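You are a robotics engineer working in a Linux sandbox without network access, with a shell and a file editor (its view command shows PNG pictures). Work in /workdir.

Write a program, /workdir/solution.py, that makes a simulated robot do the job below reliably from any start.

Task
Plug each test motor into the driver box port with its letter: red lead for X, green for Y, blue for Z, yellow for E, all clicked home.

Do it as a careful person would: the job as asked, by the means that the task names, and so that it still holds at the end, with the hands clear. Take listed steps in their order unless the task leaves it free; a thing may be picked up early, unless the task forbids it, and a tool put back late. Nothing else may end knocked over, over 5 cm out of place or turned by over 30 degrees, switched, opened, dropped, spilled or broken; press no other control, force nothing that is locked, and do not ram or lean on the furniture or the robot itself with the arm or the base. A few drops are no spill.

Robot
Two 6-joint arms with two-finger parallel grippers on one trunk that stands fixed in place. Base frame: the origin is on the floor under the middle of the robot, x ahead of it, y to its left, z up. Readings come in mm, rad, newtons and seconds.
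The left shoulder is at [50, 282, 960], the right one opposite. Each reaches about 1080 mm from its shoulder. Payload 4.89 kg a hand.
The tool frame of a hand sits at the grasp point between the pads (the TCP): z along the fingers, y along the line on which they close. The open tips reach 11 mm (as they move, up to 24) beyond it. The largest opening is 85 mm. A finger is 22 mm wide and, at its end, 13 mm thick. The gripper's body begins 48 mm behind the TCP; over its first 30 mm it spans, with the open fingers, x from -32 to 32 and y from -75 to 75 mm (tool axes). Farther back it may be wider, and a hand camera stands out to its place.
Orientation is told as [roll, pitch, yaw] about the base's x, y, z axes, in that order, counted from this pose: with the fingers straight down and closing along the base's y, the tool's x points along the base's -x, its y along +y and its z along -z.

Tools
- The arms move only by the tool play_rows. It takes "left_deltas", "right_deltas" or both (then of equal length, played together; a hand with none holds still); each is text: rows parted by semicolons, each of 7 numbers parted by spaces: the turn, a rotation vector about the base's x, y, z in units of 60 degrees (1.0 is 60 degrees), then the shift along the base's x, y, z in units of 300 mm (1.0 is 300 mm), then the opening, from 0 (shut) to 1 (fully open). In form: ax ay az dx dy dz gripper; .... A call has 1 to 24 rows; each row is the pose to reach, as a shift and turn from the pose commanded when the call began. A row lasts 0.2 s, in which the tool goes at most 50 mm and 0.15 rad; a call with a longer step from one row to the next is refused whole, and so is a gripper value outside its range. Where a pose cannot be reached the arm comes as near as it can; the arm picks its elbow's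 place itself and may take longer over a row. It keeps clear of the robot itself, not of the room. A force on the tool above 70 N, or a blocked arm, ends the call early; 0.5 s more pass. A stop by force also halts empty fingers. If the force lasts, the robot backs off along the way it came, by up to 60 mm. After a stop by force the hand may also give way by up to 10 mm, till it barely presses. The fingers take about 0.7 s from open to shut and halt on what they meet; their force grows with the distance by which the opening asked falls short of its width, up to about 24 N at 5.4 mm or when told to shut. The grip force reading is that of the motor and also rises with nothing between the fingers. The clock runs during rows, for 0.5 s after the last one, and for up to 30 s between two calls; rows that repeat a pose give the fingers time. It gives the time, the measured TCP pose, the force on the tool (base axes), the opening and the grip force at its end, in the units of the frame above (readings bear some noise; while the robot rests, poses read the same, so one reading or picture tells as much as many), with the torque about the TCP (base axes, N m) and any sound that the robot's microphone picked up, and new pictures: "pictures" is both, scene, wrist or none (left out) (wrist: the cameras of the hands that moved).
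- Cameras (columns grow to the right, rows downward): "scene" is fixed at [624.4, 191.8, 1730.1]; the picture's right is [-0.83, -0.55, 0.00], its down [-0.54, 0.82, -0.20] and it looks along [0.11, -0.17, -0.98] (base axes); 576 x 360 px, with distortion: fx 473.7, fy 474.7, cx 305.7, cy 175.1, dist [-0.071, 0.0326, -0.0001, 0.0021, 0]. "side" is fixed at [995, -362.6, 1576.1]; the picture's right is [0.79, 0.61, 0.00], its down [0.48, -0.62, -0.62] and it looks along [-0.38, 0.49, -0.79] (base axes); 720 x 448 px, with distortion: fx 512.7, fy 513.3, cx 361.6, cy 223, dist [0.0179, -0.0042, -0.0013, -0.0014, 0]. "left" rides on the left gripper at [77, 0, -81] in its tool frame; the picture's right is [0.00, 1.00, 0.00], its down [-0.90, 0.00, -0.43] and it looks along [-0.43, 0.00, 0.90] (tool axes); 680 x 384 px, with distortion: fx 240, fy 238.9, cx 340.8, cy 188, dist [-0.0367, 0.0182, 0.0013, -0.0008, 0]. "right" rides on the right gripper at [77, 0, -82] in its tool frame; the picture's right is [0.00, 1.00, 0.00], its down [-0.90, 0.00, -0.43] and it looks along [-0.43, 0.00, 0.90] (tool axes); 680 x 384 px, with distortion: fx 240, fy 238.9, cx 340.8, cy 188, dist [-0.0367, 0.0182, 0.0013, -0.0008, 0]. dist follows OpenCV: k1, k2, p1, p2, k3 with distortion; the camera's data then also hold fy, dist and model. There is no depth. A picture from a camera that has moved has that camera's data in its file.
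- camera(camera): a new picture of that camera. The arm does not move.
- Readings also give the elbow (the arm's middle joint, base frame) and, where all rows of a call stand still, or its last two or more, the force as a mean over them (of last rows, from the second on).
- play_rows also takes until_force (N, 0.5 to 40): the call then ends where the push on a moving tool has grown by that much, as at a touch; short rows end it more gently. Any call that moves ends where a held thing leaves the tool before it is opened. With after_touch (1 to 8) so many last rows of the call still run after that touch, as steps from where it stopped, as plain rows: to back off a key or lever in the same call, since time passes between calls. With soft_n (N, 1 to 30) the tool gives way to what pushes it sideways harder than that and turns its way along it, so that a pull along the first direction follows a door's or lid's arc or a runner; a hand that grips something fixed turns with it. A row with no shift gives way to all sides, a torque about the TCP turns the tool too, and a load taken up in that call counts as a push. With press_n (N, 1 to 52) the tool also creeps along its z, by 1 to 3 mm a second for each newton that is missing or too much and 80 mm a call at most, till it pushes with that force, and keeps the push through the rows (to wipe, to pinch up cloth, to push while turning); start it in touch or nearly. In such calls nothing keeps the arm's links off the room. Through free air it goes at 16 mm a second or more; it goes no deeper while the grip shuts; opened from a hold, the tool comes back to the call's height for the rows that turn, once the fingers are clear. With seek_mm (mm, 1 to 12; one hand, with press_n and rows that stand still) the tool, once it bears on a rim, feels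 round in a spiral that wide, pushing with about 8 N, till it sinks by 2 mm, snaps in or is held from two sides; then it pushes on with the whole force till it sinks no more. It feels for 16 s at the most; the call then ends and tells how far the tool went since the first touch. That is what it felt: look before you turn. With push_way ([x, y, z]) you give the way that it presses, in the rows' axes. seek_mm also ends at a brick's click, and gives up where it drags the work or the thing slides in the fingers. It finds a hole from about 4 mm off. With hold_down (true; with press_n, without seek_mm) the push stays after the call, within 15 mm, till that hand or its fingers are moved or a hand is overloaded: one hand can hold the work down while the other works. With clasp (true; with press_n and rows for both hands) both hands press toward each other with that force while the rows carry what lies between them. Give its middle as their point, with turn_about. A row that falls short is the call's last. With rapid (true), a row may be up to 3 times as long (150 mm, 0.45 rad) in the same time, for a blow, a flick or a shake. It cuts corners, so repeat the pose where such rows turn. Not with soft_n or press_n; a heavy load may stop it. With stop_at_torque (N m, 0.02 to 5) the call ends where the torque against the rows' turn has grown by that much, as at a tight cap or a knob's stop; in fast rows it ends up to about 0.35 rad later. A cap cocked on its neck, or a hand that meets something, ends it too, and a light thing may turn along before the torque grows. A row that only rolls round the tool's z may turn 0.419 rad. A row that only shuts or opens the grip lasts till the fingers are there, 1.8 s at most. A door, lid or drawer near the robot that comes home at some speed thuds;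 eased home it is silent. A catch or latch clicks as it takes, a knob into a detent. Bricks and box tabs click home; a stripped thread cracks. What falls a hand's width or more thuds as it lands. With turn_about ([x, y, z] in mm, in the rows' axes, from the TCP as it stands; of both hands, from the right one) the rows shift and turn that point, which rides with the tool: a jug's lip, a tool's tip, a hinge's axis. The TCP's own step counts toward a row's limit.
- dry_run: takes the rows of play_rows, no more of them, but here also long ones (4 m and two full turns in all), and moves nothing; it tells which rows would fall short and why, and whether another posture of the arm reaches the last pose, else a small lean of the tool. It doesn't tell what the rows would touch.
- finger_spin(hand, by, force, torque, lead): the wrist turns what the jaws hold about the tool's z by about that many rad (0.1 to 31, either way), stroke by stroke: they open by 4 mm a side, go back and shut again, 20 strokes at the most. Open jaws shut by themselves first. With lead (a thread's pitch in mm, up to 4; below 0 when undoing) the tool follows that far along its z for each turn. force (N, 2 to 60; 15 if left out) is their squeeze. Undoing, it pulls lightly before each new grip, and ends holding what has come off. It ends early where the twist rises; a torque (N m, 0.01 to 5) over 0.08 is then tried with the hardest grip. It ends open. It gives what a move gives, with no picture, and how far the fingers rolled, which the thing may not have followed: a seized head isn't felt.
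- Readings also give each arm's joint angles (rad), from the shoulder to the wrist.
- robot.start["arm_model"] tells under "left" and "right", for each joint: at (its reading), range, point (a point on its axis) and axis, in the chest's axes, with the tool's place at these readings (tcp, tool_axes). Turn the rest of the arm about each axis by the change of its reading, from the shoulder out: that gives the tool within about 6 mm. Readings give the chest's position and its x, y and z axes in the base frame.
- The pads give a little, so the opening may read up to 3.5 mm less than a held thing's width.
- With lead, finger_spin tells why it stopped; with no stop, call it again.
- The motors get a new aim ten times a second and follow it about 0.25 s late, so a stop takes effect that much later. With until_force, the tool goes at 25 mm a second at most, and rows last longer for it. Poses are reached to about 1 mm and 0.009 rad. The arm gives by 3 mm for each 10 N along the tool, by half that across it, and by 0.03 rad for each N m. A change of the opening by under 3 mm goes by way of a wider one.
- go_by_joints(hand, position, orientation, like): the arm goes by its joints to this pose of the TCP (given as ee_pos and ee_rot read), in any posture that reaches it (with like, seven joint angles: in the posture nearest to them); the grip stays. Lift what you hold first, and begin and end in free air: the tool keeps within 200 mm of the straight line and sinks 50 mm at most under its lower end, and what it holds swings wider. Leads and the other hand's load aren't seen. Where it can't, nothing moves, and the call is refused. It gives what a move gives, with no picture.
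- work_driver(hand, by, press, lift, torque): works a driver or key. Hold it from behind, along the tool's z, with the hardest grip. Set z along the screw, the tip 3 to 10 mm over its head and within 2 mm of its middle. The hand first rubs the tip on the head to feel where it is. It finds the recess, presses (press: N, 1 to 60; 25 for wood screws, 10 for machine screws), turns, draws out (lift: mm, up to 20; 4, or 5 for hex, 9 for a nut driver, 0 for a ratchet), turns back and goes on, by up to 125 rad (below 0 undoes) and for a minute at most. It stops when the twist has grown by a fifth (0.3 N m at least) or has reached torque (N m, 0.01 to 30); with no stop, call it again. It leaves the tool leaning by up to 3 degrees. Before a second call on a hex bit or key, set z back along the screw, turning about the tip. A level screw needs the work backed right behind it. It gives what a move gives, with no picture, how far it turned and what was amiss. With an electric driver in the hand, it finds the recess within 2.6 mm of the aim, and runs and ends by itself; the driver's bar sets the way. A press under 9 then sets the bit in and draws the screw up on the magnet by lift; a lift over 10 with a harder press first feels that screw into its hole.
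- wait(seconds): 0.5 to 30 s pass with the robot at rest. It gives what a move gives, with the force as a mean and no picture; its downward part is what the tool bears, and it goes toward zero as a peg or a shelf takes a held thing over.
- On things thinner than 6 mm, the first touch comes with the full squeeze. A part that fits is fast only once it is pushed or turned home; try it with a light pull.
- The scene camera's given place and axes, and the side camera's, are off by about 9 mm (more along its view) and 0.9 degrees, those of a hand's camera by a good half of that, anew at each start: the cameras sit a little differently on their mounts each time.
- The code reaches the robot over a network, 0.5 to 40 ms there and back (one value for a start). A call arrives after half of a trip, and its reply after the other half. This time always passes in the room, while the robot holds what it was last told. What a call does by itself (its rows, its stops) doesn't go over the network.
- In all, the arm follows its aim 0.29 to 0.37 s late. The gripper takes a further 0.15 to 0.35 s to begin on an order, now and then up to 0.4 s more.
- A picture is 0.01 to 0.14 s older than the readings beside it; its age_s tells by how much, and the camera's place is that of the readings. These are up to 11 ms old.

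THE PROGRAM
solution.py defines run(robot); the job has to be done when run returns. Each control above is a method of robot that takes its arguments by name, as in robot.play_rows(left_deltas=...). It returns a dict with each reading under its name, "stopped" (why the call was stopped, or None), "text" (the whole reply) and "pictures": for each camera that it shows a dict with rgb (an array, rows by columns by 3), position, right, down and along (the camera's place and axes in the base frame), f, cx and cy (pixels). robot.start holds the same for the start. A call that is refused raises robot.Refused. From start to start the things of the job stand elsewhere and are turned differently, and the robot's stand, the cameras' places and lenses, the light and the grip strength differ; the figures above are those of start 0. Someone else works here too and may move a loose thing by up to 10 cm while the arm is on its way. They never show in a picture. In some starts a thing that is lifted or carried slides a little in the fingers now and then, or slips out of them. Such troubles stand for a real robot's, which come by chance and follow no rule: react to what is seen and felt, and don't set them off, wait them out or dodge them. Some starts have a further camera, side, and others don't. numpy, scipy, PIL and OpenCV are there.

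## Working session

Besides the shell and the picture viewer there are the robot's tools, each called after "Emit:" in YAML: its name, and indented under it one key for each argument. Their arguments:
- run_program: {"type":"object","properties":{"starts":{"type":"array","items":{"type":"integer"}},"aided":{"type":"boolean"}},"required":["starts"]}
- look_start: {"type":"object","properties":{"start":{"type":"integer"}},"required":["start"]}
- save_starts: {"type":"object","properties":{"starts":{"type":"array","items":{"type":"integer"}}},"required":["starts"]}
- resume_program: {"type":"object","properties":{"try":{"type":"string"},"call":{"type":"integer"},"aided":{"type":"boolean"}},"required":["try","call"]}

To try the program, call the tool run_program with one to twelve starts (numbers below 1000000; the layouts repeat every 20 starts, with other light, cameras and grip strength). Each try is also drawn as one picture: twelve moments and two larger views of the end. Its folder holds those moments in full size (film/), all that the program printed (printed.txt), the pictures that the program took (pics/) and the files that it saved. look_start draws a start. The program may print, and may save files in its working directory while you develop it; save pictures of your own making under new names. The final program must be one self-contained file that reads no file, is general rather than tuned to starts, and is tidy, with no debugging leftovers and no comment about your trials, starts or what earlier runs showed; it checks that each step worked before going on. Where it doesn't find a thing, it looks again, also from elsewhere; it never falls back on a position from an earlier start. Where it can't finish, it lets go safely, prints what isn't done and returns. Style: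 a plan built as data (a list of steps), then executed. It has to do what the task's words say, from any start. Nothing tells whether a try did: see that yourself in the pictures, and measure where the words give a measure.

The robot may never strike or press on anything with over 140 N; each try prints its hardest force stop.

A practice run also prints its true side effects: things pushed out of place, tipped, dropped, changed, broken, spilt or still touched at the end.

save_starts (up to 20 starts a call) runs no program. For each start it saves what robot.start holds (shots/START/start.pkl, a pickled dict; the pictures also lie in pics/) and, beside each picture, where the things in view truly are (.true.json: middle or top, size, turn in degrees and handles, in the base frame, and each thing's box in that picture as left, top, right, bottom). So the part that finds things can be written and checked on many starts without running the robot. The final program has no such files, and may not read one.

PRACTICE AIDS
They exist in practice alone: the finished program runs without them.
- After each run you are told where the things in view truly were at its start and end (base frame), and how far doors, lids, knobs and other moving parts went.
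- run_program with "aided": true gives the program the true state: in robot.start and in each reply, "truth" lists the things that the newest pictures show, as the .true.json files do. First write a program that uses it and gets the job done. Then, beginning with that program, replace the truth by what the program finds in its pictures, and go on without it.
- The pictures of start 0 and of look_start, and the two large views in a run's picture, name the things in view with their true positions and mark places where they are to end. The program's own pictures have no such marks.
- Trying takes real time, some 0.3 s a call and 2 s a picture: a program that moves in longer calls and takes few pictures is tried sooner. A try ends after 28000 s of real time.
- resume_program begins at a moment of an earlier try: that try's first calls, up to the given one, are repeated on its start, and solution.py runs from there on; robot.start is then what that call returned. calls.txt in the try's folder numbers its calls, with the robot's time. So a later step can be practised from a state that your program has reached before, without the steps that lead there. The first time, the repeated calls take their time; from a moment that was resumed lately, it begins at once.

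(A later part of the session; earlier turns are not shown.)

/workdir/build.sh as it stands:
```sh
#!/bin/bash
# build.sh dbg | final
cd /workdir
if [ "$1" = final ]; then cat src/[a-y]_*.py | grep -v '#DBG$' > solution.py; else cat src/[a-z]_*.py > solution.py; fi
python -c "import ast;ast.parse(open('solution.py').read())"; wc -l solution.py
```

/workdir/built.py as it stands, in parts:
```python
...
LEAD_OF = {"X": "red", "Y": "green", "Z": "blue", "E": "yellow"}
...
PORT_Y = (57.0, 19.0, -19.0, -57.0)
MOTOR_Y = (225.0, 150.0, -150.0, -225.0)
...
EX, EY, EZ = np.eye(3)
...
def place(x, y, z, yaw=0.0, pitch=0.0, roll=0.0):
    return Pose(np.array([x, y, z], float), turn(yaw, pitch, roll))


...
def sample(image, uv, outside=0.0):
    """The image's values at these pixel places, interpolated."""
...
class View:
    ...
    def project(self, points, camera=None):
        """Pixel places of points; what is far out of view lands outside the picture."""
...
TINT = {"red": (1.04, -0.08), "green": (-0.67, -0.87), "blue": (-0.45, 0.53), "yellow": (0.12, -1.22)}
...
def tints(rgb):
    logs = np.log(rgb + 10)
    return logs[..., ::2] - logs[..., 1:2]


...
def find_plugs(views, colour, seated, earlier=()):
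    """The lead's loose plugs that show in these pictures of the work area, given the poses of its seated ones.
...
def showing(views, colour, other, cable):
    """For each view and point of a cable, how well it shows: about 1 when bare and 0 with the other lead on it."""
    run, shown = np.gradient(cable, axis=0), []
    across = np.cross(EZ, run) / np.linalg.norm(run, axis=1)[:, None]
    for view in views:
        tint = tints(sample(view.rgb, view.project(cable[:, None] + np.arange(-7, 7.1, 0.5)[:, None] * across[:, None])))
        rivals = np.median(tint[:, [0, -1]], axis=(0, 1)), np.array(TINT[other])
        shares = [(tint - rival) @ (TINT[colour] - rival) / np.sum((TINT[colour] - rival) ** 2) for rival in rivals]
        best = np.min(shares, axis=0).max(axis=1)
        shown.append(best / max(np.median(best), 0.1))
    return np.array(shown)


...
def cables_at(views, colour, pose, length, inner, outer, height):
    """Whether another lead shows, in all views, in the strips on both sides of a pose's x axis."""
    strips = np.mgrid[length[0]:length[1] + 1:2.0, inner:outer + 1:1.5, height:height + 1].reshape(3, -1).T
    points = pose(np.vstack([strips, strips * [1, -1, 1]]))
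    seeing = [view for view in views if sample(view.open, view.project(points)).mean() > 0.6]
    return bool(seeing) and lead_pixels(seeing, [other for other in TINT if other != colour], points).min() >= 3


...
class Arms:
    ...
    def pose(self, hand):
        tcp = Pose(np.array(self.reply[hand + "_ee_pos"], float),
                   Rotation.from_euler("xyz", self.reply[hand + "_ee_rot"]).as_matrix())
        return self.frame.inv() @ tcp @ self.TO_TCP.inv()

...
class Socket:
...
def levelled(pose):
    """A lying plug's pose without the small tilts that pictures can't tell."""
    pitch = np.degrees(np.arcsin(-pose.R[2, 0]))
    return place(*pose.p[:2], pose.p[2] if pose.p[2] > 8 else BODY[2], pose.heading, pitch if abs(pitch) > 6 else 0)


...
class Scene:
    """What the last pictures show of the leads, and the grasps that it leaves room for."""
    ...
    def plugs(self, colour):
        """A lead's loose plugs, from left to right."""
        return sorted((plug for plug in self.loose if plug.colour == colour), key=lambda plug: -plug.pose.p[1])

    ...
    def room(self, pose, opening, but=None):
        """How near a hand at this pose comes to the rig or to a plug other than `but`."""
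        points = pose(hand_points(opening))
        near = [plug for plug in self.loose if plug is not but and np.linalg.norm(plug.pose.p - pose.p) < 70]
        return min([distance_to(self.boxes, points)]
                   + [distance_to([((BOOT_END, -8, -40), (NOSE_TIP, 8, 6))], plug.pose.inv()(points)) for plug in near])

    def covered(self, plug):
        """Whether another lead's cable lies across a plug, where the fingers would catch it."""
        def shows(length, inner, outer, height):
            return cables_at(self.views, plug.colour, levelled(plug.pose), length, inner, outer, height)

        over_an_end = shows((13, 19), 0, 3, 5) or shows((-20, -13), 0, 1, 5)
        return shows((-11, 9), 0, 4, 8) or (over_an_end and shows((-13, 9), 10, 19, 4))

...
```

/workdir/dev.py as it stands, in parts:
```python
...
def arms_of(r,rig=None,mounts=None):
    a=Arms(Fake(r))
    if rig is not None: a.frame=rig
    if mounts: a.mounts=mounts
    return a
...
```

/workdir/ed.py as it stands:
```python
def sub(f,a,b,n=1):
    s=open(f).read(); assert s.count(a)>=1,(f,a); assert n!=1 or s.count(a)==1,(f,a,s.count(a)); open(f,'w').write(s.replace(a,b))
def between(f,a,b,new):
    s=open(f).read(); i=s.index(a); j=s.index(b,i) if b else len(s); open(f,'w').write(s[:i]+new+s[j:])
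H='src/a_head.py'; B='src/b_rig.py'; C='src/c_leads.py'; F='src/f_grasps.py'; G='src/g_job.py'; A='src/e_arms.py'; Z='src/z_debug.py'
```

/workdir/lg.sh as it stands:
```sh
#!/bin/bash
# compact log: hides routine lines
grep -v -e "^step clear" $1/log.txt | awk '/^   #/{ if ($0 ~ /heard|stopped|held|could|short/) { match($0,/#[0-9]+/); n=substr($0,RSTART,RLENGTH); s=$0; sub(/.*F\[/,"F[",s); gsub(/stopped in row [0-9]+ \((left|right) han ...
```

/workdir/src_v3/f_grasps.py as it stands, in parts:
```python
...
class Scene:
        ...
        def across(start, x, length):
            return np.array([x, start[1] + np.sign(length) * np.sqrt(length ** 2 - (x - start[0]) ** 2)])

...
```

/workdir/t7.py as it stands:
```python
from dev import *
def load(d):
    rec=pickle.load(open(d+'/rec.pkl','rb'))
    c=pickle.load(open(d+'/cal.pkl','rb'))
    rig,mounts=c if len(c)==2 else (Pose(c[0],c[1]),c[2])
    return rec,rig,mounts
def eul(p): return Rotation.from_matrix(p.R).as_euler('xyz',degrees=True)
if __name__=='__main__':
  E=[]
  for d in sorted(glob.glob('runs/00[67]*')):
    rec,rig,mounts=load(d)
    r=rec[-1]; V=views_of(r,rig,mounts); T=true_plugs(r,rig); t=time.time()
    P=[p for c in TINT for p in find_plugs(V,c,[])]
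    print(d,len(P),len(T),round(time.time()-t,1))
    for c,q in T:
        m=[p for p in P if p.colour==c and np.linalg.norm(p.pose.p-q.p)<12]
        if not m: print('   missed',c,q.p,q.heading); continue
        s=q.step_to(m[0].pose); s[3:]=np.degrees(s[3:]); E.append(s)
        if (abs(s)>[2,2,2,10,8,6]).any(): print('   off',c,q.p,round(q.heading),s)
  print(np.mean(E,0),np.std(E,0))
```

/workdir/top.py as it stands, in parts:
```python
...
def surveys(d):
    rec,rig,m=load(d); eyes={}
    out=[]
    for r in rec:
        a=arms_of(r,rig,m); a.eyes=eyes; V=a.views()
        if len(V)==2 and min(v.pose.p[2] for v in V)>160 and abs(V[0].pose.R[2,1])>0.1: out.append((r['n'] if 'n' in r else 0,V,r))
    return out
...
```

```bash
cd /workdir && python - <<'E'
from ed import *
sub(C,'''    across = np.cross(EZ, run) / np.linalg.norm(run, axis=1)[:, None]
    for view in views:
        tint = tints(sample(view.rgb, view.project(cable[:, None] + np.arange(-7, 7.1, 0.5)[:, None] * across[:, None])))
''','''    across = np.cross(EZ, run) / np.linalg.norm(run, axis=1)[:, None]
    strip = cable[:, None] + np.arange(-7, 7.1, 0.5)[:, None] * across[:, None]
    for view in views:
        tint = tints(sample(view.rgb, view.project(strip)))
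''')
E
cat > t27.py <<'E'
from top import *
st=pickle.load(open('shots/0/start.pkl','rb'))
for d,c,k in (('runs/015_start111','red',1),('runs/015_start100','yellow',0)):
    n,V,r=surveys(d)[0]; rec,rig,m=load(d); a=arms_of(r,rig,m); a.robot.start=st
    S=[Socket(nm+' '+l,LEAD_OF[l],y) for nm,ls,ys in(('port','XYZE',PORT_Y),('motor','YEXZ',MOTOR_Y)) for l,y in zip(ls,ys)]
    s=Scene(a,S,V,[p for c in TINT for p in find_plugs(V,c,[])]); p=s.plugs(c)[k]; ly=levelled(p.pose)
    print(p.pose.p,p.pose.heading,s.covered(p),[cables_at(V,c,ly,e,0,9,4) for e in((13,22),(-22,-13))])
    for yaw in(-90,90): print([round(float(s.room(ly@place(0,0,0,yaw)@place(-b,0,3.3,0,-l),32.,p)),1) for l in(0,7,14,21) for b in(0,3,6)])
E
python t27.py; ./build.sh dbg
```

```text
[  -7.35 -126.09    5.61] -83.84356544953654 False [np.False_, np.False_]
[-6.0, -3.4, -6.0, -5.9, -6.1, -8.3, -7.8, -9.4, -12.4, -10.7, -13.7, -15.2]
[-6.0, -3.7, -0.7, -5.9, -2.9, 0.1, -5.7, -2.7, 0.3, -5.3, -2.3, 0.7]
[ -7.78 205.24   6.13] 89.16059408639697 False [np.False_, np.False_]
[-3.6, -1.9, -1.5, -3.5, -2.0, -1.5, -3.2, -1.9, -1.6, -2.8, -1.9, -1.6]
[-3.6, -5.5, -3.5, -4.8, -5.6, -5.3, -6.0, -8.0, -9.3, -10.5, -11.4, -13.2]
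1638 solution.py
```

Emit:
run_program:
  starts: [120,121,123,124,129,130,131,132,134,136,137,138]
  aided: true

```text
start 120: the program ran to its end; ended at 520 s after 209 calls; force stops 0; side effects: none; picture: runs/018_start120/film.png
truly, at the start (base frame, mm): red motor lead middle [776.0, 141.0, 742.0]; red plug middle [826.0, 324.0, 746.0], turned -15.0 degrees; red plug middle [725.0, -42.0, 746.0], turned 165.0 degrees; green motor lead middle [702.0, 27.0, 742.0]; green plug middle [710.0, 217.0, 746.0], turned -2.0 degrees; green plug middle [694.0, -162.0, 746.0], turned 178.0 degrees; blue motor lead middle [863.0, 135.0, 742.0]; blue plug middle [865.0, 321.0, 746.0], turned -12.0 degrees; blue plug middle [875.0, -52.0, 746.0], turned 177.0 degrees; yellow motor lead middle [864.0, 91.0, 744.0]; yellow plug middle [881.0, 279.0, 746.0], turned -1.0 degrees; yellow plug middle [856.0, -96.0, 746.0], turned -178.0 degrees; flank rib middle [737.0, -303.0, 778.0], turned -90.0 degrees; loin rib middle [737.0, -395.0, 773.0], turned -90.0 degrees; chest rib middle [849.0, -303.0, 781.0], turned -90.0 degrees; dinosaur spine middle [793.0, -425.0, 772.0], turned -90.0 degrees
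truly, at the end (base frame, mm): red motor lead middle [791.0, 30.0, 754.0]; red plug middle [880.0, 126.0, 767.0], turned -90.0 degrees; red plug middle [880.0, -81.0, 767.0], turned -90.0 degrees; green motor lead middle [792.0, 184.0, 754.0]; green plug middle [880.0, 295.0, 766.0], turned -90.0 degrees; green plug middle [880.0, 89.0, 767.0], turned -90.0 degrees; blue motor lead middle [809.0, -19.0, 759.0]; blue plug middle [879.0, 51.0, 767.0], turned -92.0 degrees; blue plug middle [879.0, -155.0, 767.0], turned -93.0 degrees; yellow motor lead middle [806.0, 89.0, 756.0]; yellow plug middle [880.0, 219.0, 766.0], turned -87.0 degrees; yellow plug middle [880.0, 13.0, 766.0], turned -89.0 degrees; flank rib middle [737.0, -303.0, 778.0], turned -90.0 degrees; chest rib middle [849.0, -303.0, 781.0], turned -90.0 degrees; neck frill middle [905.0, -307.0, 780.0], turned -90.0 degrees; loin rib middle [737.0, -395.0, 773.0], turned -90.0 degrees
All four leads are clicked home.

start 121: the program ran to its end; ended at 476 s after 203 calls; force stops 0; side effects: none; picture: runs/018_start121/film.png
truly, at the start (base frame, mm): red motor lead middle [800.0, 98.0, 742.0]; red plug middle [812.0, 288.0, 746.0], turned -3.0 degrees; red plug middle [789.0, -91.0, 746.0], turned 177.0 degrees; green motor lead middle [761.0, 160.0, 743.0]; green plug middle [732.0, 341.0, 746.0], turned 21.0 degrees; green plug middle [715.0, -20.0, 746.0], turned 151.0 degrees; blue motor lead middle [720.0, 70.0, 742.0]; blue plug middle [694.0, 258.0, 746.0], turned 5.0 degrees; blue plug middle [730.0, -117.0, 746.0], turned 174.0 degrees; yellow motor lead middle [874.0, 73.0, 742.0]; yellow plug middle [866.0, 263.0, 746.0], turned 2.0 degrees; yellow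 plug middle [881.0, -117.0, 746.0], turned -178.0 degrees; flank rib middle [737.0, -303.0, 778.0], turned -90.0 degrees; loin rib middle [737.0, -395.0, 773.0], turned -90.0 degrees; chest rib middle [849.0, -303.0, 781.0], turned -90.0 degrees; dinosaur spine middle [793.0, -425.0, 772.0], turned -90.0 degrees
truly, at the end (base frame, mm): red motor lead middle [790.0, 22.0, 755.0]; red plug middle [880.0, 127.0, 767.0], turned -90.0 degrees; red plug middle [880.0, -80.0, 767.0], turned -90.0 degrees; green motor lead middle [790.0, 192.0, 756.0]; green plug middle [880.0, 295.0, 767.0], turned -90.0 degrees; green plug middle [880.0, 89.0, 767.0], turned -90.0 degrees; blue motor lead middle [790.0, -45.0, 757.0]; blue plug middle [879.0, 50.0, 767.0], turned -89.0 degrees; blue plug middle [880.0, -156.0, 767.0], turned -90.0 degrees; yellow motor lead middle [791.0, 111.0, 754.0]; yellow plug middle [880.0, 219.0, 766.0], turned -90.0 degrees; yellow plug middle [879.0, 13.0, 767.0], turned -90.0 degrees; flank rib middle [737.0, -303.0, 778.0], turned -90.0 degrees; chest rib middle [849.0, -303.0, 781.0], turned -90.0 degrees; neck frill middle [905.0, -307.0, 780.0], turned -90.0 degrees; loin rib middle [737.0, -395.0, 773.0], turned -90.0 degrees
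All four leads are clicked home.

start 123: the program ran to its end; ended at 760 s after 317 calls; force stops 0; side effects: none; picture: runs/018_start123/film.png
truly, at the start (base frame, mm): red motor lead middle [757.0, 95.0, 742.0]; red plug middle [770.0, 284.0, 746.0], turned -4.0 degrees; red plug middle [744.0, -95.0, 746.0], turned 176.0 degrees; green motor lead middle [689.0, -33.0, 742.0]; green plug middle [677.0, 156.0, 746.0], turned 4.0 degrees; green plug middle [701.0, -223.0, 746.0], turned -176.0 degrees; blue motor lead middle [748.0, 213.0, 742.0]; blue plug middle [784.0, 400.0, 746.0], turned -11.0 degrees; blue plug middle [711.0, 27.0, 746.0], turned 169.0 degrees; yellow motor lead middle [792.0, -17.0, 742.0]; yellow plug middle [788.0, 173.0, 746.0], turned 1.0 degrees; yellow plug middle [796.0, -207.0, 746.0], turned -179.0 degrees; flank rib middle [687.0, -303.0, 778.0], turned -90.0 degrees; chest rib middle [799.0, -303.0, 781.0], turned -90.0 degrees
truly, at the end (base frame, mm): red motor lead middle [740.0, 28.0, 754.0]; red plug middle [830.0, 127.0, 766.0], turned -90.0 degrees; red plug middle [830.0, -80.0, 767.0], turned -90.0 degrees; green motor lead middle [744.0, 178.0, 756.0]; green plug middle [830.0, 295.0, 766.0], turned -90.0 degrees; green plug middle [830.0, 89.0, 766.0], turned -90.0 degrees; blue motor lead middle [673.0, 53.0, 744.0]; blue plug middle [830.0, 51.0, 766.0], turned -89.0 degrees; blue plug middle [572.0, 38.0, 629.0], turned 63.0 degrees; yellow motor lead middle [741.0, 112.0, 753.0]; yellow plug middle [830.0, 220.0, 766.0], turned -90.0 degrees; yellow plug middle [830.0, 13.0, 766.0], turned -90.0 degrees; flank rib middle [687.0, -303.0, 778.0], turned -90.0 degrees; chest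 rib middle [799.0, -303.0, 781.0], turned -90.0 degrees; neck frill middle [855.0, -307.0, 780.0], turned -90.0 degrees; loin rib middle [687.0, -395.0, 773.0], turned -90.0 degrees
Not done: no plug is clicked home in motor Z.

start 124: the program ran to its end; ended at 472 s after 199 calls; force stops 0; side effects: none; picture: runs/018_start124/film.png
truly, at the start (base frame, mm): red motor lead middle [791.0, 60.0, 742.0]; red plug middle [799.0, 250.0, 746.0], turned -2.0 degrees; red plug middle [783.0, -130.0, 746.0], turned 178.0 degrees; green motor lead middle [726.0, 178.0, 742.0]; green plug middle [750.0, 366.0, 746.0], turned -7.0 degrees; green plug middle [703.0, -11.0, 746.0], turned 173.0 degrees; blue motor lead middle [787.0, 238.0, 742.0]; blue plug middle [827.0, 424.0, 746.0], turned -12.0 degrees; blue plug middle [747.0, 53.0, 746.0], turned 168.0 degrees; yellow motor lead middle [817.0, 136.0, 742.0]; yellow plug middle [820.0, 326.0, 746.0], turned -4.0 degrees; yellow plug middle [821.0, -54.0, 746.0], turned -179.0 degrees; flank rib middle [737.0, -253.0, 778.0], turned -90.0 degrees; loin rib middle [737.0, -345.0, 773.0], turned -90.0 degrees; chest rib middle [849.0, -253.0, 781.0], turned -90.0 degrees; dinosaur spine middle [793.0, -375.0, 772.0], turned -90.0 degrees
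truly, at the end (base frame, mm): red motor lead middle [790.0, 69.0, 755.0]; red plug middle [880.0, 177.0, 767.0], turned -90.0 degrees; red plug middle [880.0, -30.0, 766.0], turned -90.0 degrees; green motor lead middle [792.0, 232.0, 756.0]; green plug middle [880.0, 345.0, 767.0], turned -90.0 degrees; green plug middle [880.0, 138.0, 767.0], turned -90.0 degrees; blue motor lead middle [791.0, 5.0, 754.0]; blue plug middle [880.0, 101.0, 766.0], turned -90.0 degrees; blue plug middle [880.0, -105.0, 767.0], turned -90.0 degrees; yellow motor lead middle [791.0, 161.0, 753.0]; yellow plug middle [880.0, 270.0, 767.0], turned -90.0 degrees; yellow plug middle [880.0, 63.0, 767.0], turned -90.0 degrees; flank rib middle [737.0, -253.0, 778.0], turned -90.0 degrees; chest rib middle [849.0, -253.0, 781.0], turned -90.0 degrees; neck frill middle [905.0, -257.0, 780.0], turned -90.0 degrees; loin rib middle [737.0, -345.0, 773.0], turned -90.0 degrees
All four leads are clicked home.

start 129: the program crashed; ended at 527 s after 252 calls; force stops 0; side effects: none; picture: runs/018_start129/film.png
truly, at the start (base frame, mm): red motor lead middle [850.0, 197.0, 742.0]; red plug middle [832.0, 387.0, 746.0], turned 8.0 degrees; red plug middle [864.0, 8.0, 746.0], turned -175.0 degrees; green motor lead middle [771.0, 118.0, 742.0]; green plug middle [821.0, 301.0, 746.0], turned -17.0 degrees; green plug middle [718.0, -64.0, 746.0], turned 164.0 degrees; blue motor lead middle [782.0, -36.0, 744.0]; blue plug middle [745.0, 150.0, 746.0], turned 12.0 degrees; blue plug middle [812.0, -223.0, 746.0], turned -171.0 degrees; yellow motor lead middle [834.0, 31.0, 742.0]; yellow plug middle [830.0, 221.0, 746.0], turned 1.0 degrees; yellow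 plug middle [837.0, -159.0, 746.0], turned -179.0 degrees; flank rib middle [737.0, -303.0, 778.0], turned -90.0 degrees; loin rib middle [737.0, -395.0, 773.0], turned -90.0 degrees
truly, at the end (base frame, mm): red motor lead middle [792.0, 37.0, 754.0]; red plug middle [880.0, 127.0, 767.0], turned -90.0 degrees; red plug middle [880.0, -80.0, 766.0], turned -92.0 degrees; green motor lead middle [790.0, 185.0, 755.0]; green plug middle [880.0, 294.0, 767.0], turned -90.0 degrees; green plug middle [879.0, 89.0, 767.0], turned -90.0 degrees; blue motor lead middle [832.0, 101.0, 772.0]; blue plug middle [694.0, 185.0, 746.0], turned 76.0 degrees; blue plug middle [819.0, -19.0, 750.0], turned 133.0 degrees; yellow motor lead middle [790.0, 111.0, 754.0]; yellow plug middle [880.0, 219.0, 766.0], turned -90.0 degrees; yellow plug middle [880.0, 13.0, 766.0], turned -90.0 degrees; flank rib middle [737.0, -303.0, 778.0], turned -90.0 degrees; chest rib middle [849.0, -303.0, 781.0], turned -90.0 degrees; neck frill middle [905.0, -307.0, 780.0], turned -90.0 degrees; loin rib middle [737.0, -395.0, 773.0], turned -90.0 degrees
Traceback (most recent call last):
  File "solution.py", line 1635, in run
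    try: _run(robot)
         ~~~~^^^^^^^
  File "solution.py", line 1589, in run
    job.work()
    ~~~~~~~~^^
  File "solution.py", line 1239, in work
    plan = self.make_plan()
  File "solution.py", line 1227, in make_plan
    ends = sorted(self.open_sockets(colour), key=end_rank)
  File "solution.py", line 1211, in end_rank
    plug, other = self.plug_for(socket), self.plug_for(self.mate(socket))
                  ~~~~~~~~~~~~~^^^^^^^^
  File "solution.py", line 1149, in plug_for
    return max(plugs, default=None, key=lambda plug: 1000 * (socket.holds(plug.pose) - mate.holds(plug.pose))
  File "solution.py", line 1149, in <lambda>
    return max(plugs, default=None, key=lambda plug: 1000 * (socket.holds(plug.pose) - mate.holds(plug.pose))
                                                             ~~~~~~~~~~~~~~~~~~~~~~~~^~~~~~~~~~~~~~~~~~~~~~~
TypeError: numpy boolean subtract, the `-` operator, is not supported, use the bitwise_xor, the `^` operator, or the logical_xor function instead.

start 130: the program ran to its end; ended at 506 s after 212 calls; force stops 0; side effects: none; picture: runs/018_start130/film.png
truly, at the start (base frame, mm): red motor lead middle [792.0, -2.0, 742.0]; red plug middle [747.0, 179.0, 746.0], turned 4.0 degrees; red plug middle [830.0, -181.0, 746.0], turned 179.0 degrees; green motor lead middle [665.0, -17.0, 742.0]; green plug middle [644.0, 172.0, 746.0], turned 7.0 degrees; green plug middle [687.0, -206.0, 746.0], turned -173.0 degrees; blue motor lead middle [727.0, 157.0, 742.0]; blue plug middle [741.0, 347.0, 746.0], turned -4.0 degrees; blue plug middle [712.0, -32.0, 746.0], turned 176.0 degrees; yellow motor lead middle [801.0, -21.0, 744.0]; yellow plug middle [804.0, 168.0, 746.0], turned 1.0 degrees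; yellow plug middle [792.0, -210.0, 746.0], turned 178.0 degrees; flank rib middle [687.0, -303.0, 778.0], turned -90.0 degrees; loin rib middle [687.0, -395.0, 773.0], turned -90.0 degrees; chest rib middle [799.0, -303.0, 781.0], turned -90.0 degrees; dinosaur spine middle [743.0, -425.0, 772.0], turned -90.0 degrees
truly, at the end (base frame, mm): red motor lead middle [740.0, 28.0, 755.0]; red plug middle [830.0, 127.0, 767.0], turned -90.0 degrees; red plug middle [830.0, -80.0, 767.0], turned -90.0 degrees; green motor lead middle [741.0, 184.0, 754.0]; green plug middle [830.0, 295.0, 766.0], turned -90.0 degrees; green plug middle [830.0, 89.0, 767.0], turned -90.0 degrees; blue motor lead middle [741.0, -43.0, 755.0]; blue plug middle [830.0, 51.0, 766.0], turned -90.0 degrees; blue plug middle [830.0, -155.0, 767.0], turned -90.0 degrees; yellow motor lead middle [740.0, 113.0, 753.0]; yellow plug middle [830.0, 220.0, 766.0], turned -90.0 degrees; yellow plug middle [830.0, 13.0, 767.0], turned -90.0 degrees; flank rib middle [687.0, -303.0, 778.0], turned -90.0 degrees; chest rib middle [799.0, -303.0, 781.0], turned -90.0 degrees; neck frill middle [855.0, -307.0, 780.0], turned -90.0 degrees; loin rib middle [687.0, -395.0, 773.0], turned -90.0 degrees
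All four leads are clicked home.

start 131: the program ran to its end; ended at 492 s after 209 calls; force stops 0; side effects: none; picture: runs/018_start131/film.png
truly, at the start (base frame, mm): red motor lead middle [835.0, 122.0, 744.0]; red plug middle [778.0, 302.0, 746.0], turned 14.0 degrees; red plug middle [881.0, -60.0, 746.0], turned -172.0 degrees; green motor lead middle [715.0, 74.0, 742.0]; green plug middle [725.0, 264.0, 746.0], turned -6.0 degrees; green plug middle [720.0, -115.0, 746.0], turned -177.0 degrees; blue motor lead middle [726.0, 145.0, 744.0]; blue plug middle [701.0, 331.0, 746.0], turned 3.0 degrees; blue plug middle [741.0, -42.0, 746.0], turned 175.0 degrees; yellow motor lead middle [847.0, 139.0, 742.0]; yellow plug middle [837.0, 325.0, 746.0], turned 10.0 degrees; yellow plug middle [838.0, -50.0, 746.0], turned -178.0 degrees; flank rib middle [737.0, -303.0, 778.0], turned -90.0 degrees; loin rib middle [737.0, -395.0, 773.0], turned -90.0 degrees; chest rib middle [849.0, -303.0, 781.0], turned -90.0 degrees; dinosaur spine middle [793.0, -425.0, 772.0], turned -90.0 degrees
truly, at the end (base frame, mm): red motor lead middle [791.0, 29.0, 754.0]; red plug middle [880.0, 127.0, 767.0], turned -90.0 degrees; red plug middle [880.0, -81.0, 767.0], turned -90.0 degrees; green motor lead middle [790.0, 185.0, 759.0]; green plug middle [879.0, 294.0, 768.0], turned -89.0 degrees; green plug middle [880.0, 89.0, 766.0], turned -90.0 degrees; blue motor lead middle [791.0, -44.0, 754.0]; blue plug middle [880.0, 51.0, 767.0], turned -90.0 degrees; blue plug middle [880.0, -155.0, 767.0], turned -90.0 degrees; yellow motor lead middle [790.0, 110.0, 755.0]; yellow plug middle [879.0, 219.0, 767.0], turned -88.0 degrees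; yellow plug middle [880.0, 13.0, 767.0], turned -90.0 degrees; flank rib middle [737.0, -303.0, 778.0], turned -90.0 degrees; chest rib middle [849.0, -303.0, 781.0], turned -90.0 degrees; neck frill middle [905.0, -307.0, 780.0], turned -90.0 degrees; loin rib middle [737.0, -395.0, 773.0], turned -90.0 degrees
All four leads are clicked home.

start 132: the program ran to its end; ended at 467 s after 201 calls; force stops 0; side effects: none; picture: runs/018_start132/film.png
truly, at the start (base frame, mm): red motor lead middle [858.0, -22.0, 742.0]; red plug middle [859.0, 168.0, 746.0], turned 0.0 degrees; red plug middle [857.0, -212.0, 746.0], turned 180.0 degrees; green motor lead middle [747.0, 8.0, 745.0]; green plug middle [721.0, 193.0, 746.0], turned 16.0 degrees; green plug middle [752.0, -181.0, 746.0], turned -178.0 degrees; blue motor lead middle [741.0, 74.0, 743.0]; blue plug middle [741.0, 263.0, 746.0], turned 1.0 degrees; blue plug middle [730.0, -113.0, 746.0], turned 166.0 degrees; yellow motor lead middle [814.0, -1.0, 742.0]; yellow plug middle [814.0, 189.0, 746.0], turned 0.0 degrees; yellow plug middle [815.0, -191.0, 746.0], turned -180.0 degrees; flank rib middle [737.0, -303.0, 778.0], turned -90.0 degrees; loin rib middle [737.0, -395.0, 773.0], turned -90.0 degrees; chest rib middle [849.0, -303.0, 781.0], turned -90.0 degrees; dinosaur spine middle [793.0, -425.0, 772.0], turned -90.0 degrees
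truly, at the end (base frame, mm): red motor lead middle [791.0, 28.0, 753.0]; red plug middle [880.0, 127.0, 766.0], turned -90.0 degrees; red plug middle [880.0, -80.0, 766.0], turned -90.0 degrees; green motor lead middle [791.0, 187.0, 757.0]; green plug middle [879.0, 295.0, 767.0], turned -91.0 degrees; green plug middle [880.0, 89.0, 766.0], turned -90.0 degrees; blue motor lead middle [791.0, -44.0, 755.0]; blue plug middle [880.0, 50.0, 767.0], turned -90.0 degrees; blue plug middle [880.0, -155.0, 767.0], turned -90.0 degrees; yellow motor lead middle [790.0, 114.0, 754.0]; yellow plug middle [880.0, 220.0, 766.0], turned -90.0 degrees; yellow plug middle [880.0, 13.0, 766.0], turned -90.0 degrees; flank rib middle [737.0, -303.0, 778.0], turned -90.0 degrees; chest rib middle [849.0, -303.0, 781.0], turned -90.0 degrees; neck frill middle [905.0, -307.0, 780.0], turned -90.0 degrees; loin rib middle [737.0, -395.0, 773.0], turned -90.0 degrees
All four leads are clicked home.

start 134: the program ran to its end; ended at 433 s after 164 calls; force stops 0; side effects: none; picture: runs/018_start134/film.png
truly, at the start (base frame, mm): red motor lead middle [727.0, 74.0, 744.0]; red plug middle [737.0, 255.0, 746.0], turned -21.0 degrees; red plug middle [755.0, -110.0, 746.0], turned -175.0 degrees; green motor lead middle [662.0, 95.0, 742.0]; green plug middle [672.0, 285.0, 746.0], turned -3.0 degrees; green plug middle [652.0, -94.0, 746.0], turned 177.0 degrees; blue motor lead middle [718.0, 214.0, 743.0]; blue plug middle [769.0, 397.0, 746.0], turned -16.0 degrees; blue plug middle [665.0, 33.0, 746.0], turned 162.0 degrees; yellow motor lead middle [755.0, 121.0, 742.0]; yellow plug middle [793.0, 305.0, 746.0], turned -9.0 degrees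; yellow plug middle [712.0, -63.0, 746.0], turned 170.0 degrees; flank rib middle [687.0, -253.0, 778.0], turned -90.0 degrees; chest rib middle [799.0, -253.0, 781.0], turned -90.0 degrees; loin rib middle [687.0, -345.0, 773.0], turned -90.0 degrees; neck frill middle [855.0, -257.0, 780.0], turned -90.0 degrees
truly, at the end (base frame, mm): red motor lead middle [742.0, 59.0, 752.0]; red plug middle [829.0, 175.0, 766.0], turned -84.0 degrees; red plug middle [830.0, -31.0, 766.0], turned -89.0 degrees; green motor lead middle [741.0, 235.0, 755.0]; green plug middle [830.0, 344.0, 766.0], turned -90.0 degrees; green plug middle [830.0, 138.0, 766.0], turned -90.0 degrees; blue motor lead middle [749.0, 19.0, 755.0]; blue plug middle [830.0, 101.0, 766.0], turned -90.0 degrees; blue plug middle [829.0, -105.0, 767.0], turned -91.0 degrees; yellow motor lead middle [741.0, 161.0, 751.0]; yellow plug middle [829.0, 269.0, 766.0], turned -89.0 degrees; yellow plug middle [830.0, 62.0, 766.0], turned -90.0 degrees; flank rib middle [687.0, -253.0, 778.0], turned -90.0 degrees; chest rib middle [799.0, -253.0, 781.0], turned -90.0 degrees; neck frill middle [855.0, -257.0, 780.0], turned -90.0 degrees; loin rib middle [687.0, -345.0, 773.0], turned -90.0 degrees
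All four leads are clicked home.

start 136: the program ran to its end; ended at 1051 s after 424 calls; force stops 0; side effects: none; picture: runs/018_start136/film.png
truly, at the start (base frame, mm): red motor lead middle [825.0, 232.0, 744.0]; red plug middle [754.0, 406.0, 746.0], turned 18.0 degrees; red plug middle [879.0, 53.0, 746.0], turned -172.0 degrees; green motor lead middle [794.0, 3.0, 743.0]; green plug middle [674.0, 122.0, 746.0], turned 71.0 degrees; green plug middle [818.0, -175.0, 746.0], turned 172.0 degrees; blue motor lead middle [811.0, 40.0, 744.0]; blue plug middle [876.0, 218.0, 746.0], turned -19.0 degrees; blue plug middle [763.0, -143.0, 746.0], turned 169.0 degrees; yellow motor lead middle [804.0, 113.0, 745.0]; yellow plug middle [864.0, 291.0, 747.0], turned -10.0 degrees; yellow plug middle [730.0, -60.0, 746.0], turned 161.0 degrees; flank rib middle [737.0, -253.0, 778.0], turned -90.0 degrees; loin rib middle [737.0, -345.0, 773.0], turned -90.0 degrees; chest rib middle [849.0, -253.0, 781.0], turned -90.0 degrees; small tail bone middle [737.0, -417.0, 767.0], turned -90.0 degrees
truly, at the end (base frame, mm): red motor lead middle [804.0, 95.0, 762.0]; red plug middle [880.0, 177.0, 766.0], turned -91.0 degrees; red plug middle [880.0, -30.0, 766.0], turned -92.0 degrees; green motor lead middle [778.0, 190.0, 756.0]; green plug middle [738.0, 346.0, 750.0], turned 75.0 degrees; green plug middle [880.0, 139.0, 766.0], turned -89.0 degrees; blue motor lead middle [800.0, 21.0, 753.0]; blue plug middle [880.0, 101.0, 766.0], turned -91.0 degrees; blue plug middle [880.0, -105.0, 766.0], turned -93.0 degrees; yellow motor lead middle [791.0, 159.0, 753.0]; yellow plug middle [880.0, 270.0, 766.0], turned -90.0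 degrees; yellow plug middle [879.0, 63.0, 767.0], turned -91.0 degrees; flank rib middle [737.0, -253.0, 778.0], turned -90.0 degrees; chest rib middle [849.0, -253.0, 781.0], turned -90.0 degrees; neck frill middle [905.0, -257.0, 780.0], turned -90.0 degrees; loin rib middle [737.0, -345.0, 773.0], turned -90.0 degrees
Not done: no plug is clicked home in motor Y.

start 137: the program ran to its end; ended at 901 s after 376 calls; force stops 0; side effects: none; picture: runs/018_start137/film.png
truly, at the start (base frame, mm): red motor lead middle [777.0, 213.0, 744.0]; red plug middle [802.0, 401.0, 746.0], turned -4.0 degrees; red plug middle [731.0, 29.0, 746.0], turned 164.0 degrees; green motor lead middle [688.0, 81.0, 742.0]; green plug middle [640.0, 265.0, 746.0], turned 7.0 degrees; green plug middle [745.0, -101.0, 746.0], turned -168.0 degrees; blue motor lead middle [703.0, 218.0, 744.0]; blue plug middle [744.0, 404.0, 746.0], turned -10.0 degrees; blue plug middle [650.0, 36.0, 746.0], turned 161.0 degrees; yellow motor lead middle [766.0, 140.0, 743.0]; yellow plug middle [728.0, 326.0, 750.0], turned 5.0 degrees; yellow plug middle [807.0, -46.0, 746.0], turned -176.0 degrees; flank rib middle [687.0, -253.0, 778.0], turned -90.0 degrees; loin rib middle [687.0, -345.0, 773.0], turned -90.0 degrees; chest rib middle [799.0, -253.0, 781.0], turned -90.0 degrees; dinosaur spine middle [743.0, -375.0, 772.0], turned -90.0 degrees
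truly, at the end (base frame, mm): red motor lead middle [741.0, 80.0, 754.0]; red plug middle [830.0, 176.0, 766.0], turned -90.0 degrees; red plug middle [830.0, -30.0, 766.0], turned -90.0 degrees; green motor lead middle [746.0, 222.0, 756.0]; green plug middle [830.0, 344.0, 766.0], turned -87.0 degrees; green plug middle [830.0, 138.0, 766.0], turned -89.0 degrees; blue motor lead middle [726.0, 123.0, 765.0]; blue plug middle [830.0, 101.0, 766.0], turned -90.0 degrees; blue plug middle [666.0, 5.0, 748.0], turned 8.0 degrees; yellow motor lead middle [740.0, 158.0, 753.0]; yellow plug middle [829.0, 269.0, 767.0], turned -86.0 degrees; yellow plug middle [830.0, 63.0, 766.0], turned -91.0 degrees; flank rib middle [687.0, -253.0, 778.0], turned -90.0 degrees; chest rib middle [799.0, -253.0, 781.0], turned -90.0 degrees; neck frill middle [855.0, -257.0, 780.0], turned -90.0 degrees; loin rib middle [687.0, -345.0, 773.0], turned -90.0 degrees
Not done: no plug is clicked home in motor Z.

start 138: the program ran to its end; ended at 385 s after 166 calls; force stops 0; side effects: none; picture: runs/018_start138/film.png
truly, at the start (base frame, mm): red motor lead middle [820.0, 175.0, 742.0]; red plug middle [857.0, 361.0, 746.0], turned 0.0 degrees; red plug middle [788.0, -11.0, 746.0], turned -175.0 degrees; green motor lead middle [693.0, 107.0, 742.0]; green plug middle [689.0, 297.0, 746.0], turned 1.0 degrees; green plug middle [697.0, -83.0, 746.0], turned -179.0 degrees; blue motor lead middle [732.0, 2.0, 742.0]; blue plug middle [766.0, 189.0, 746.0], turned -10.0 degrees; blue plug middle [698.0, -185.0, 746.0], turned 170.0 degrees; yellow motor lead middle [835.0, 96.0, 744.0]; yellow plug middle [799.0, 283.0, 746.0], turned 12.0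 degrees; yellow plug middle [865.0, -91.0, 746.0], turned -170.0 degrees; flank rib middle [737.0, -303.0, 778.0], turned -90.0 degrees; loin rib middle [737.0, -395.0, 773.0], turned -90.0 degrees; chest rib middle [849.0, -303.0, 781.0], turned -90.0 degrees
truly, at the end (base frame, mm): red motor lead middle [791.0, 28.0, 754.0]; red plug middle [880.0, 126.0, 766.0], turned -90.0 degrees; red plug middle [880.0, -80.0, 767.0], turned -90.0 degrees; green motor lead middle [791.0, 183.0, 755.0]; green plug middle [880.0, 295.0, 767.0], turned -90.0 degrees; green plug middle [880.0, 89.0, 767.0], turned -90.0 degrees; blue motor lead middle [791.0, -44.0, 756.0]; blue plug middle [880.0, 51.0, 767.0], turned -90.0 degrees; blue plug middle [880.0, -156.0, 767.0], turned -90.0 degrees; yellow motor lead middle [790.0, 114.0, 754.0]; yellow plug middle [880.0, 219.0, 766.0], turned -90.0 degrees; yellow plug middle [880.0, 12.0, 766.0], turned -90.0 degrees; flank rib middle [737.0, -303.0, 778.0], turned -90.0 degrees; chest rib middle [849.0, -303.0, 781.0], turned -90.0 degrees; neck frill middle [905.0, -307.0, 780.0], turned -90.0 degrees; loin rib middle [737.0, -395.0, 773.0], turned -90.0 degrees
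All four leads are clicked home.
```

```bash
cd /workdir && cat > cl.sh <<'E'
#!/bin/bash
./lg.sh runs/$1 | grep -v -e "in hand" -e "^ aim" -e "^ pushed" -e "^ closer" -e "^ touched" -e seek_mm -e "TOUCH $" -e "out of reach" -e "step free" -e "heard: snap" | sed -E "s/ sides \('(.)[a-z]*', '\(([-0-9]+)\.. ([-0-9]+)\..[^']*', [0-9.]+, ([0-9.]+), None\)/ S\1(\2 \3) \4/; s/ ends \('(.)[a-z]*', '\(([-0-9]+)\.. ([-0-9]+)\..[^']*', [0-9.]+, ([0-9.]+), None\)/ E\1(\2 \3) \4/; s/^survey/>/; s/ [0-9]+\|/|/g" | awk '/^( S| E|to )/{printf "%s ", $0; next} {print}' | cut -c1-230
E
chmod +x cl.sh; ./cl.sh 018_start123 | head -42; python top.py runs/018_start123 0 400
```

```text
>  r(-69 211|90) r(-93 -161|-94) g(-137 -289|-90) g(-161 82|95) b(-55 326|82) b(-126 -39|-100) y(-42 -273|-88) y(-50 100|90) []
step park green None
 Sr(-137 -286) 0.05 to [-195.  -294.1    6. ] >  r(-69 211|90) r(-93 -161|-93) g(-162 75|86) g(-194 -296|-99) b(-55 326|82) b(-126 -39|-101) y(-42 -273|-89) y(-50 99|91) [g]
step park blue None
 Sr(-125 -37) 0.53 to [-205.  -69.    6.] >  r(-68 211|87) r(-93 -161|-93) g(-162 75|87) g(-194 -297|-91) b(-68 277|69) b(-205 -68|-112) y(-42 -273|-89) y(-50 99|90) g<b [g]
 Sl(-68 275) 0.18 to [-167.   308.5    6. ]    #36 F[-0.1 -0.1  0.4] o0.1  the held thing left the tool; the commanded pose is now the measured one 
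>  r(-68 211|86) r(-93 -161|-94) g(-194 -297|-100) g(-162 75|86) b(-100 287|73) b(-206 -68|-107) y(-42 -273|-89) y(-50 99|90) g<b [g]
 Sl(-99 284) 0.06 to [-167.   308.4    6. ] >  r(-68 211|87) r(-94 -161|-94) g(-162 75|86) g(-194 -297|-100) b(-168 311|82) b(-205 -59|-94) y(-42 -273|-89) y(-50 99|91) [gb]
step park red None
 Sr(-93 -159) 0.16 to [-167.  -169.6    6. ] >  r(-72 190|78) r(-166 -171|-104) g(-161 75|86) g(-194 -297|-99) b(-168 312|82) b(-204 -59|-93) y(-42 -273|-89) y(-50 99|91) [gb]
 Sl(-72 187) 0.12 to [-205.   205.2    6. ] >  r(-166 -164|-89) r(-206 207|99) g(-162 75|86) g(-194 -297|-99) b(-168 311|83) b(-204 -59|-93) y(-42 -273|-89) y(-50 99|90) b<r g<r [gbr]
step plug yellow port E
 Sr(-43 -270) 1.29 > pE r(-166 -164|-89) r(-206 207|98) g(-161 75|86) g(-194 -298|-100) b(-168 312|83) b(-204 -59|-93) y(-47 120|14) b<r g<r g<y [gbr]
step plug yellow motor E
 Sl(-49 119) 0.11 > pEmE r(-166 -163|-89) r(-206 207|98) g(-162 75|86) g(-194 -297|-99) b(-168 311|92) b(-204 -59|-93) b<r g<r [gbr]
step plug red port X
 Sl(-205 204) 0.04 > pXpEmE r(-166 -171|-70) g(-162 75|82) g(-194 -297|-100) b(-168 312|93) b(-205 -59|-94) g<r [gb]
step plug red motor X
 Sr(-165 -168) 0.04 > pXpEmEmX g(-162 75|84) g(-194 -297|-100) b(-168 311|92) b(-204 -59|-93) [gb]
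step plug green port Y
 Sr(-194 -293) 0.04 > pXpYpEmEmX g(-159 120|64) b(-168 312|92) b(-204 -59|-92) [b]
step plug green motor Y
 Sl(-159 117) 0.05 > pXpYpEmYmEmX b(-168 311|92) b(-204 -59|-92) [b]
step plug blue port Z
 Sl(-166 309) 0.05 > pXpYpZpEmYmEmX []
  MISMATCH blue (-269.3 -22.4 -139.9|169 85 0)
step plug blue motor Z
 cable ('left', '(-193.7 -8.4 0.5|13 0 0)', 18.0, 1.28, '(-140.0 3.6 14.5|13 0 0)')
> pXpYpZpEmYmEmX []
  MISMATCH blue (-268.2 -8.4 -128.9|163 84 0)
 cable ('left', '(-181.7 7.7 0.5|11 0 0)', 18.0, 1.49, '(-127.8 18.4 14.5|11 0 0)')
> pXpYpZpEmYmEmX []
  MISMATCH blue (-267.2 7.5 -123.9|160 84 0)
 cable ('left', '(-170.1 -1.2 0.5|-0 0 0)', 18.0, 1.25, '(-115.1 -1.3 14.5|-0 0 0)')
> pXpYpZpEmYmEmX []
  MISMATCH blue (-265.2 3.4 -114.9|152 83 0)
 cable ('left', '(-160.6 -13.8 0.5|-4 0 0)', 18.0, 1.43, '(-105.8 -17.4 14.5|-4 0 0)')
> pXpYpZpEmYmEmX []
  MISMATCH blue (-265.2 3.4 -114.9|152 83 0)
 cable ('left', '(-200.3 8.7 0.5|11 0 0)', 18.0, 1.59, '(-146.3 19.1 14.5|11 0 0)')
> pXpYpZpEmYmEmX []
  MISMATCH blue (-264.1 14.4 -106.9|150 82 0)
```

View /workdir/v/a.png

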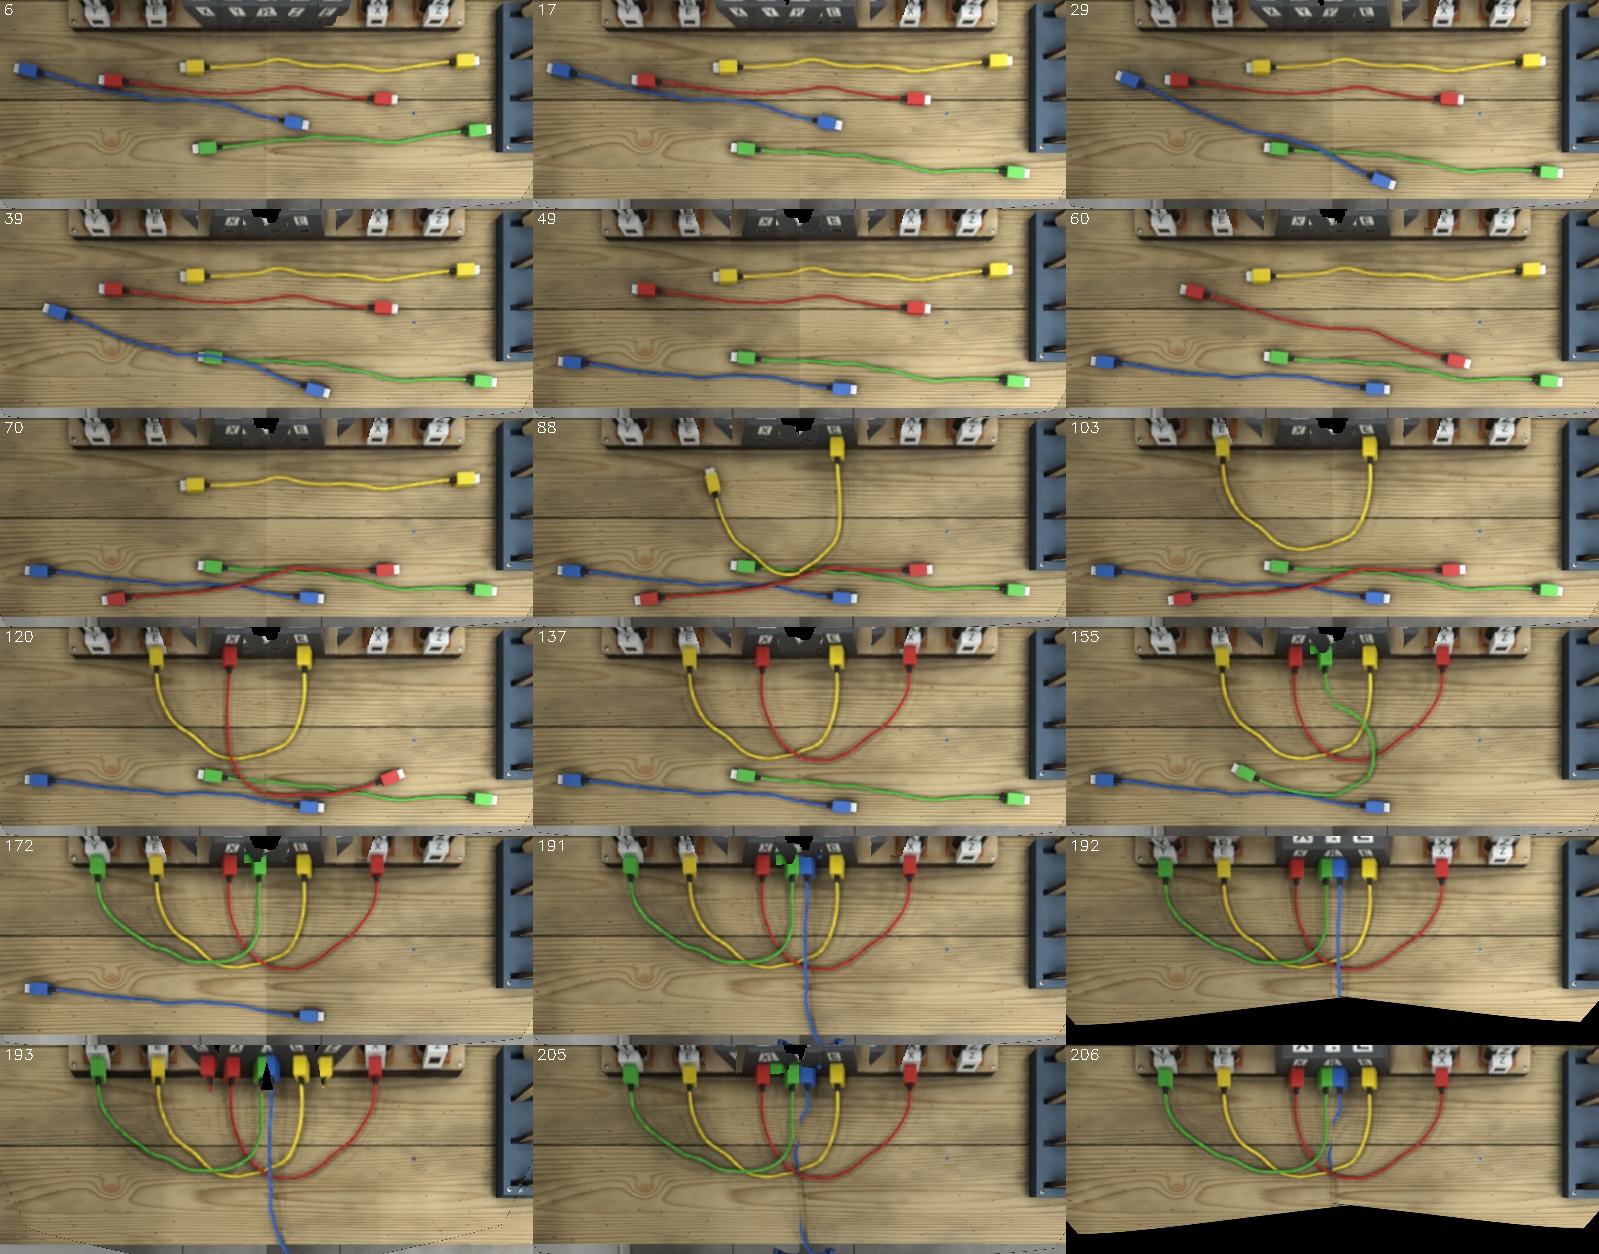

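```bash
cd /workdir && ./cl.sh 018_start129 | head -40; python top.py runs/018_start129 0 400
```

```text
>  r(-25 -58|-82) r(-55 314|99) g(-68 228|75) g(-169 -130|-106) b(-76 -289|-84) b(-142 76|103) y(-51 -225|-88) y(-58 147|92) g<b []
step park blue None
 Sl(-142 74) 0.06 to [-195.   101.1    6. ] >  r(-25 -58|-82) r(-55 315|98) g(-68 228|76) g(-169 -130|-107) b(-87 -255|-73) b(-195 100|108) y(-51 -225|-88) y(-58 147|92) g<b []
 Sr(-87 -253) 0.86 to [-195.  -277.8    6. ]    #24 F[0.5 0.3 0.4] o0.1  the held thing left the tool; the commanded pose is now the measured one 
>  r(-25 -58|-82) r(-55 314|98) g(-68 228|75) g(-169 -130|-103) b(-185 -274|-89) b(-195 96|98) y(-51 -225|-89) y(-58 147|92) [b]
step park green None
 Sl(-68 225) 1.14 to [-186.  248.    6.]    #33 F[-0.7  0.5  0.7] o0.0  the held thing left the tool; the commanded pose is now the measured one ['heard: thud']
>  r(-25 -58|-82) r(-55 315|98) g(-89 235|81) g(-168 -130|-103) b(-185 -274|-95) b(-195 96|98) y(-50 -225|-89) y(-58 147|92) [b]
 Sl(-89 231) 0.08 to [-186.   247.5    6. ] >  r(-25 -58|-82) r(-55 314|98) g(-187 247|94) g(-170 -126|-90) b(-185 -274|-95) b(-195 96|98) y(-50 -225|-89) y(-58 147|91) [bg]
step park yellow None
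 Sr(-50 -222) 0.56 to [-205.  -201.2    6. ] >  r(-25 -57|-83) r(-55 315|99) g(-170 -126|-92) g(-187 248|95) b(-185 -274|-96) b(-195 96|98) y(-63 139|64) y(-208 -203|-116) b<g b<y g<y [bg]
 Sl(-63 136) 1.13 to [-167.   172.6    6. ] >  r(-25 -58|-82) r(-55 314|98) g(-170 -126|-89) g(-187 247|94) b(-185 -274|-95) b(-195 96|97) y(-165 174|86) y(-210 -197|-102) b<y g<y [bgy]
 El(-24 -58) 1.12 to [-80.1 -57.7   6. ]    #76 F[-0.1  0.9  0. ] o0.0  the held thing left the tool; the commanded pose is now the measured one 
>  r(-55 317|94) r(-75 -56|-89) g(-187 247|94) g(-170 -126|-90) b(-185 -274|-95) b(-195 96|97) y(-166 174|85) y(-210 -197|-103) b<y g<y [bgy]
step plug red port X
 Sl(-55 313) 0.19 > pX r(-75 -106|-12) g(-170 -125|-90) g(-187 247|94) b(-185 -274|-96) b(-195 96|98) y(-166 174|82) y(-210 -196|-102) b<g b<y g<r g<y y<r [bgy]
step plug red motor X
 Sr(-75 -106) 0.06 > pXmX g(-187 247|94) g(-170 -126|-90) b(-185 -274|-95) b(-195 96|97) y(-165 174|82) y(-209 -196|-99) b<g b<y g<y [bgy]
step plug yellow port E
 Sr(-209 -194) 0.04 > pXpEmX g(-187 247|87) g(-170 -126|-90) b(-185 -274|-96) b(-195 96|98) y(-162 175|70) b<g g<y [bg]
step plug yellow motor E
 Sl(-162 172) 1.04 > pXpEmEmX g(-187 247|88) g(-170 -125|-90) b(-185 -274|-96) b(-195 96|97) [bg]
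step plug green port Y
 Sr(-171 -124) 2.06 > pXpYpEmEmX g(-188 268|71) b(-212 27|-171) b(-67 -86|-140) b<g g<b []
step save blue None
 Sl(-210 27) 1.02 to [-167.   324.6    6. ] > pYpEmEmX r(6 66|-175) g(-185 262|70) b(-200 90|168) b(-63 -82|-131) g<b r<b r<g []
  MISMATCH red (-12.0 57.1 27.1|-0 4 0)
  MISMATCH green (-188.0 267.4 5.9|74 0 0)
  MISMATCH blue (-66.5 -86.4 11.7|-136 27 0)
step save blue None
 El(-199 89) 0.91 > pYpEmEmX r(-20 49|82) g(-187 264|72) b(-200 90|169) b(-63 -83|-132) g<b r<b r<g []
  MISMATCH red (-12.0 57.1 27.1|-0 4 0)
  MISMATCH green (-188.0 267.4 5.9|74 0 0)
  MISMATCH blue (-66.5 -86.4 11.7|-136 27 0)
step save blue None
 El(-200 90) 0.91 > pYpEmEmX r(9 88|140) g(-187 265|73) b(-200 90|169) b(-63 -82|-133) b<r g<b r<g []
  MISMATCH red (-12.0 57.1 27.1|-0 4 0)
  MISMATCH blue (-66.5 -86.4 11.7|-136 27 0)
step plug red port X
 cable None
```

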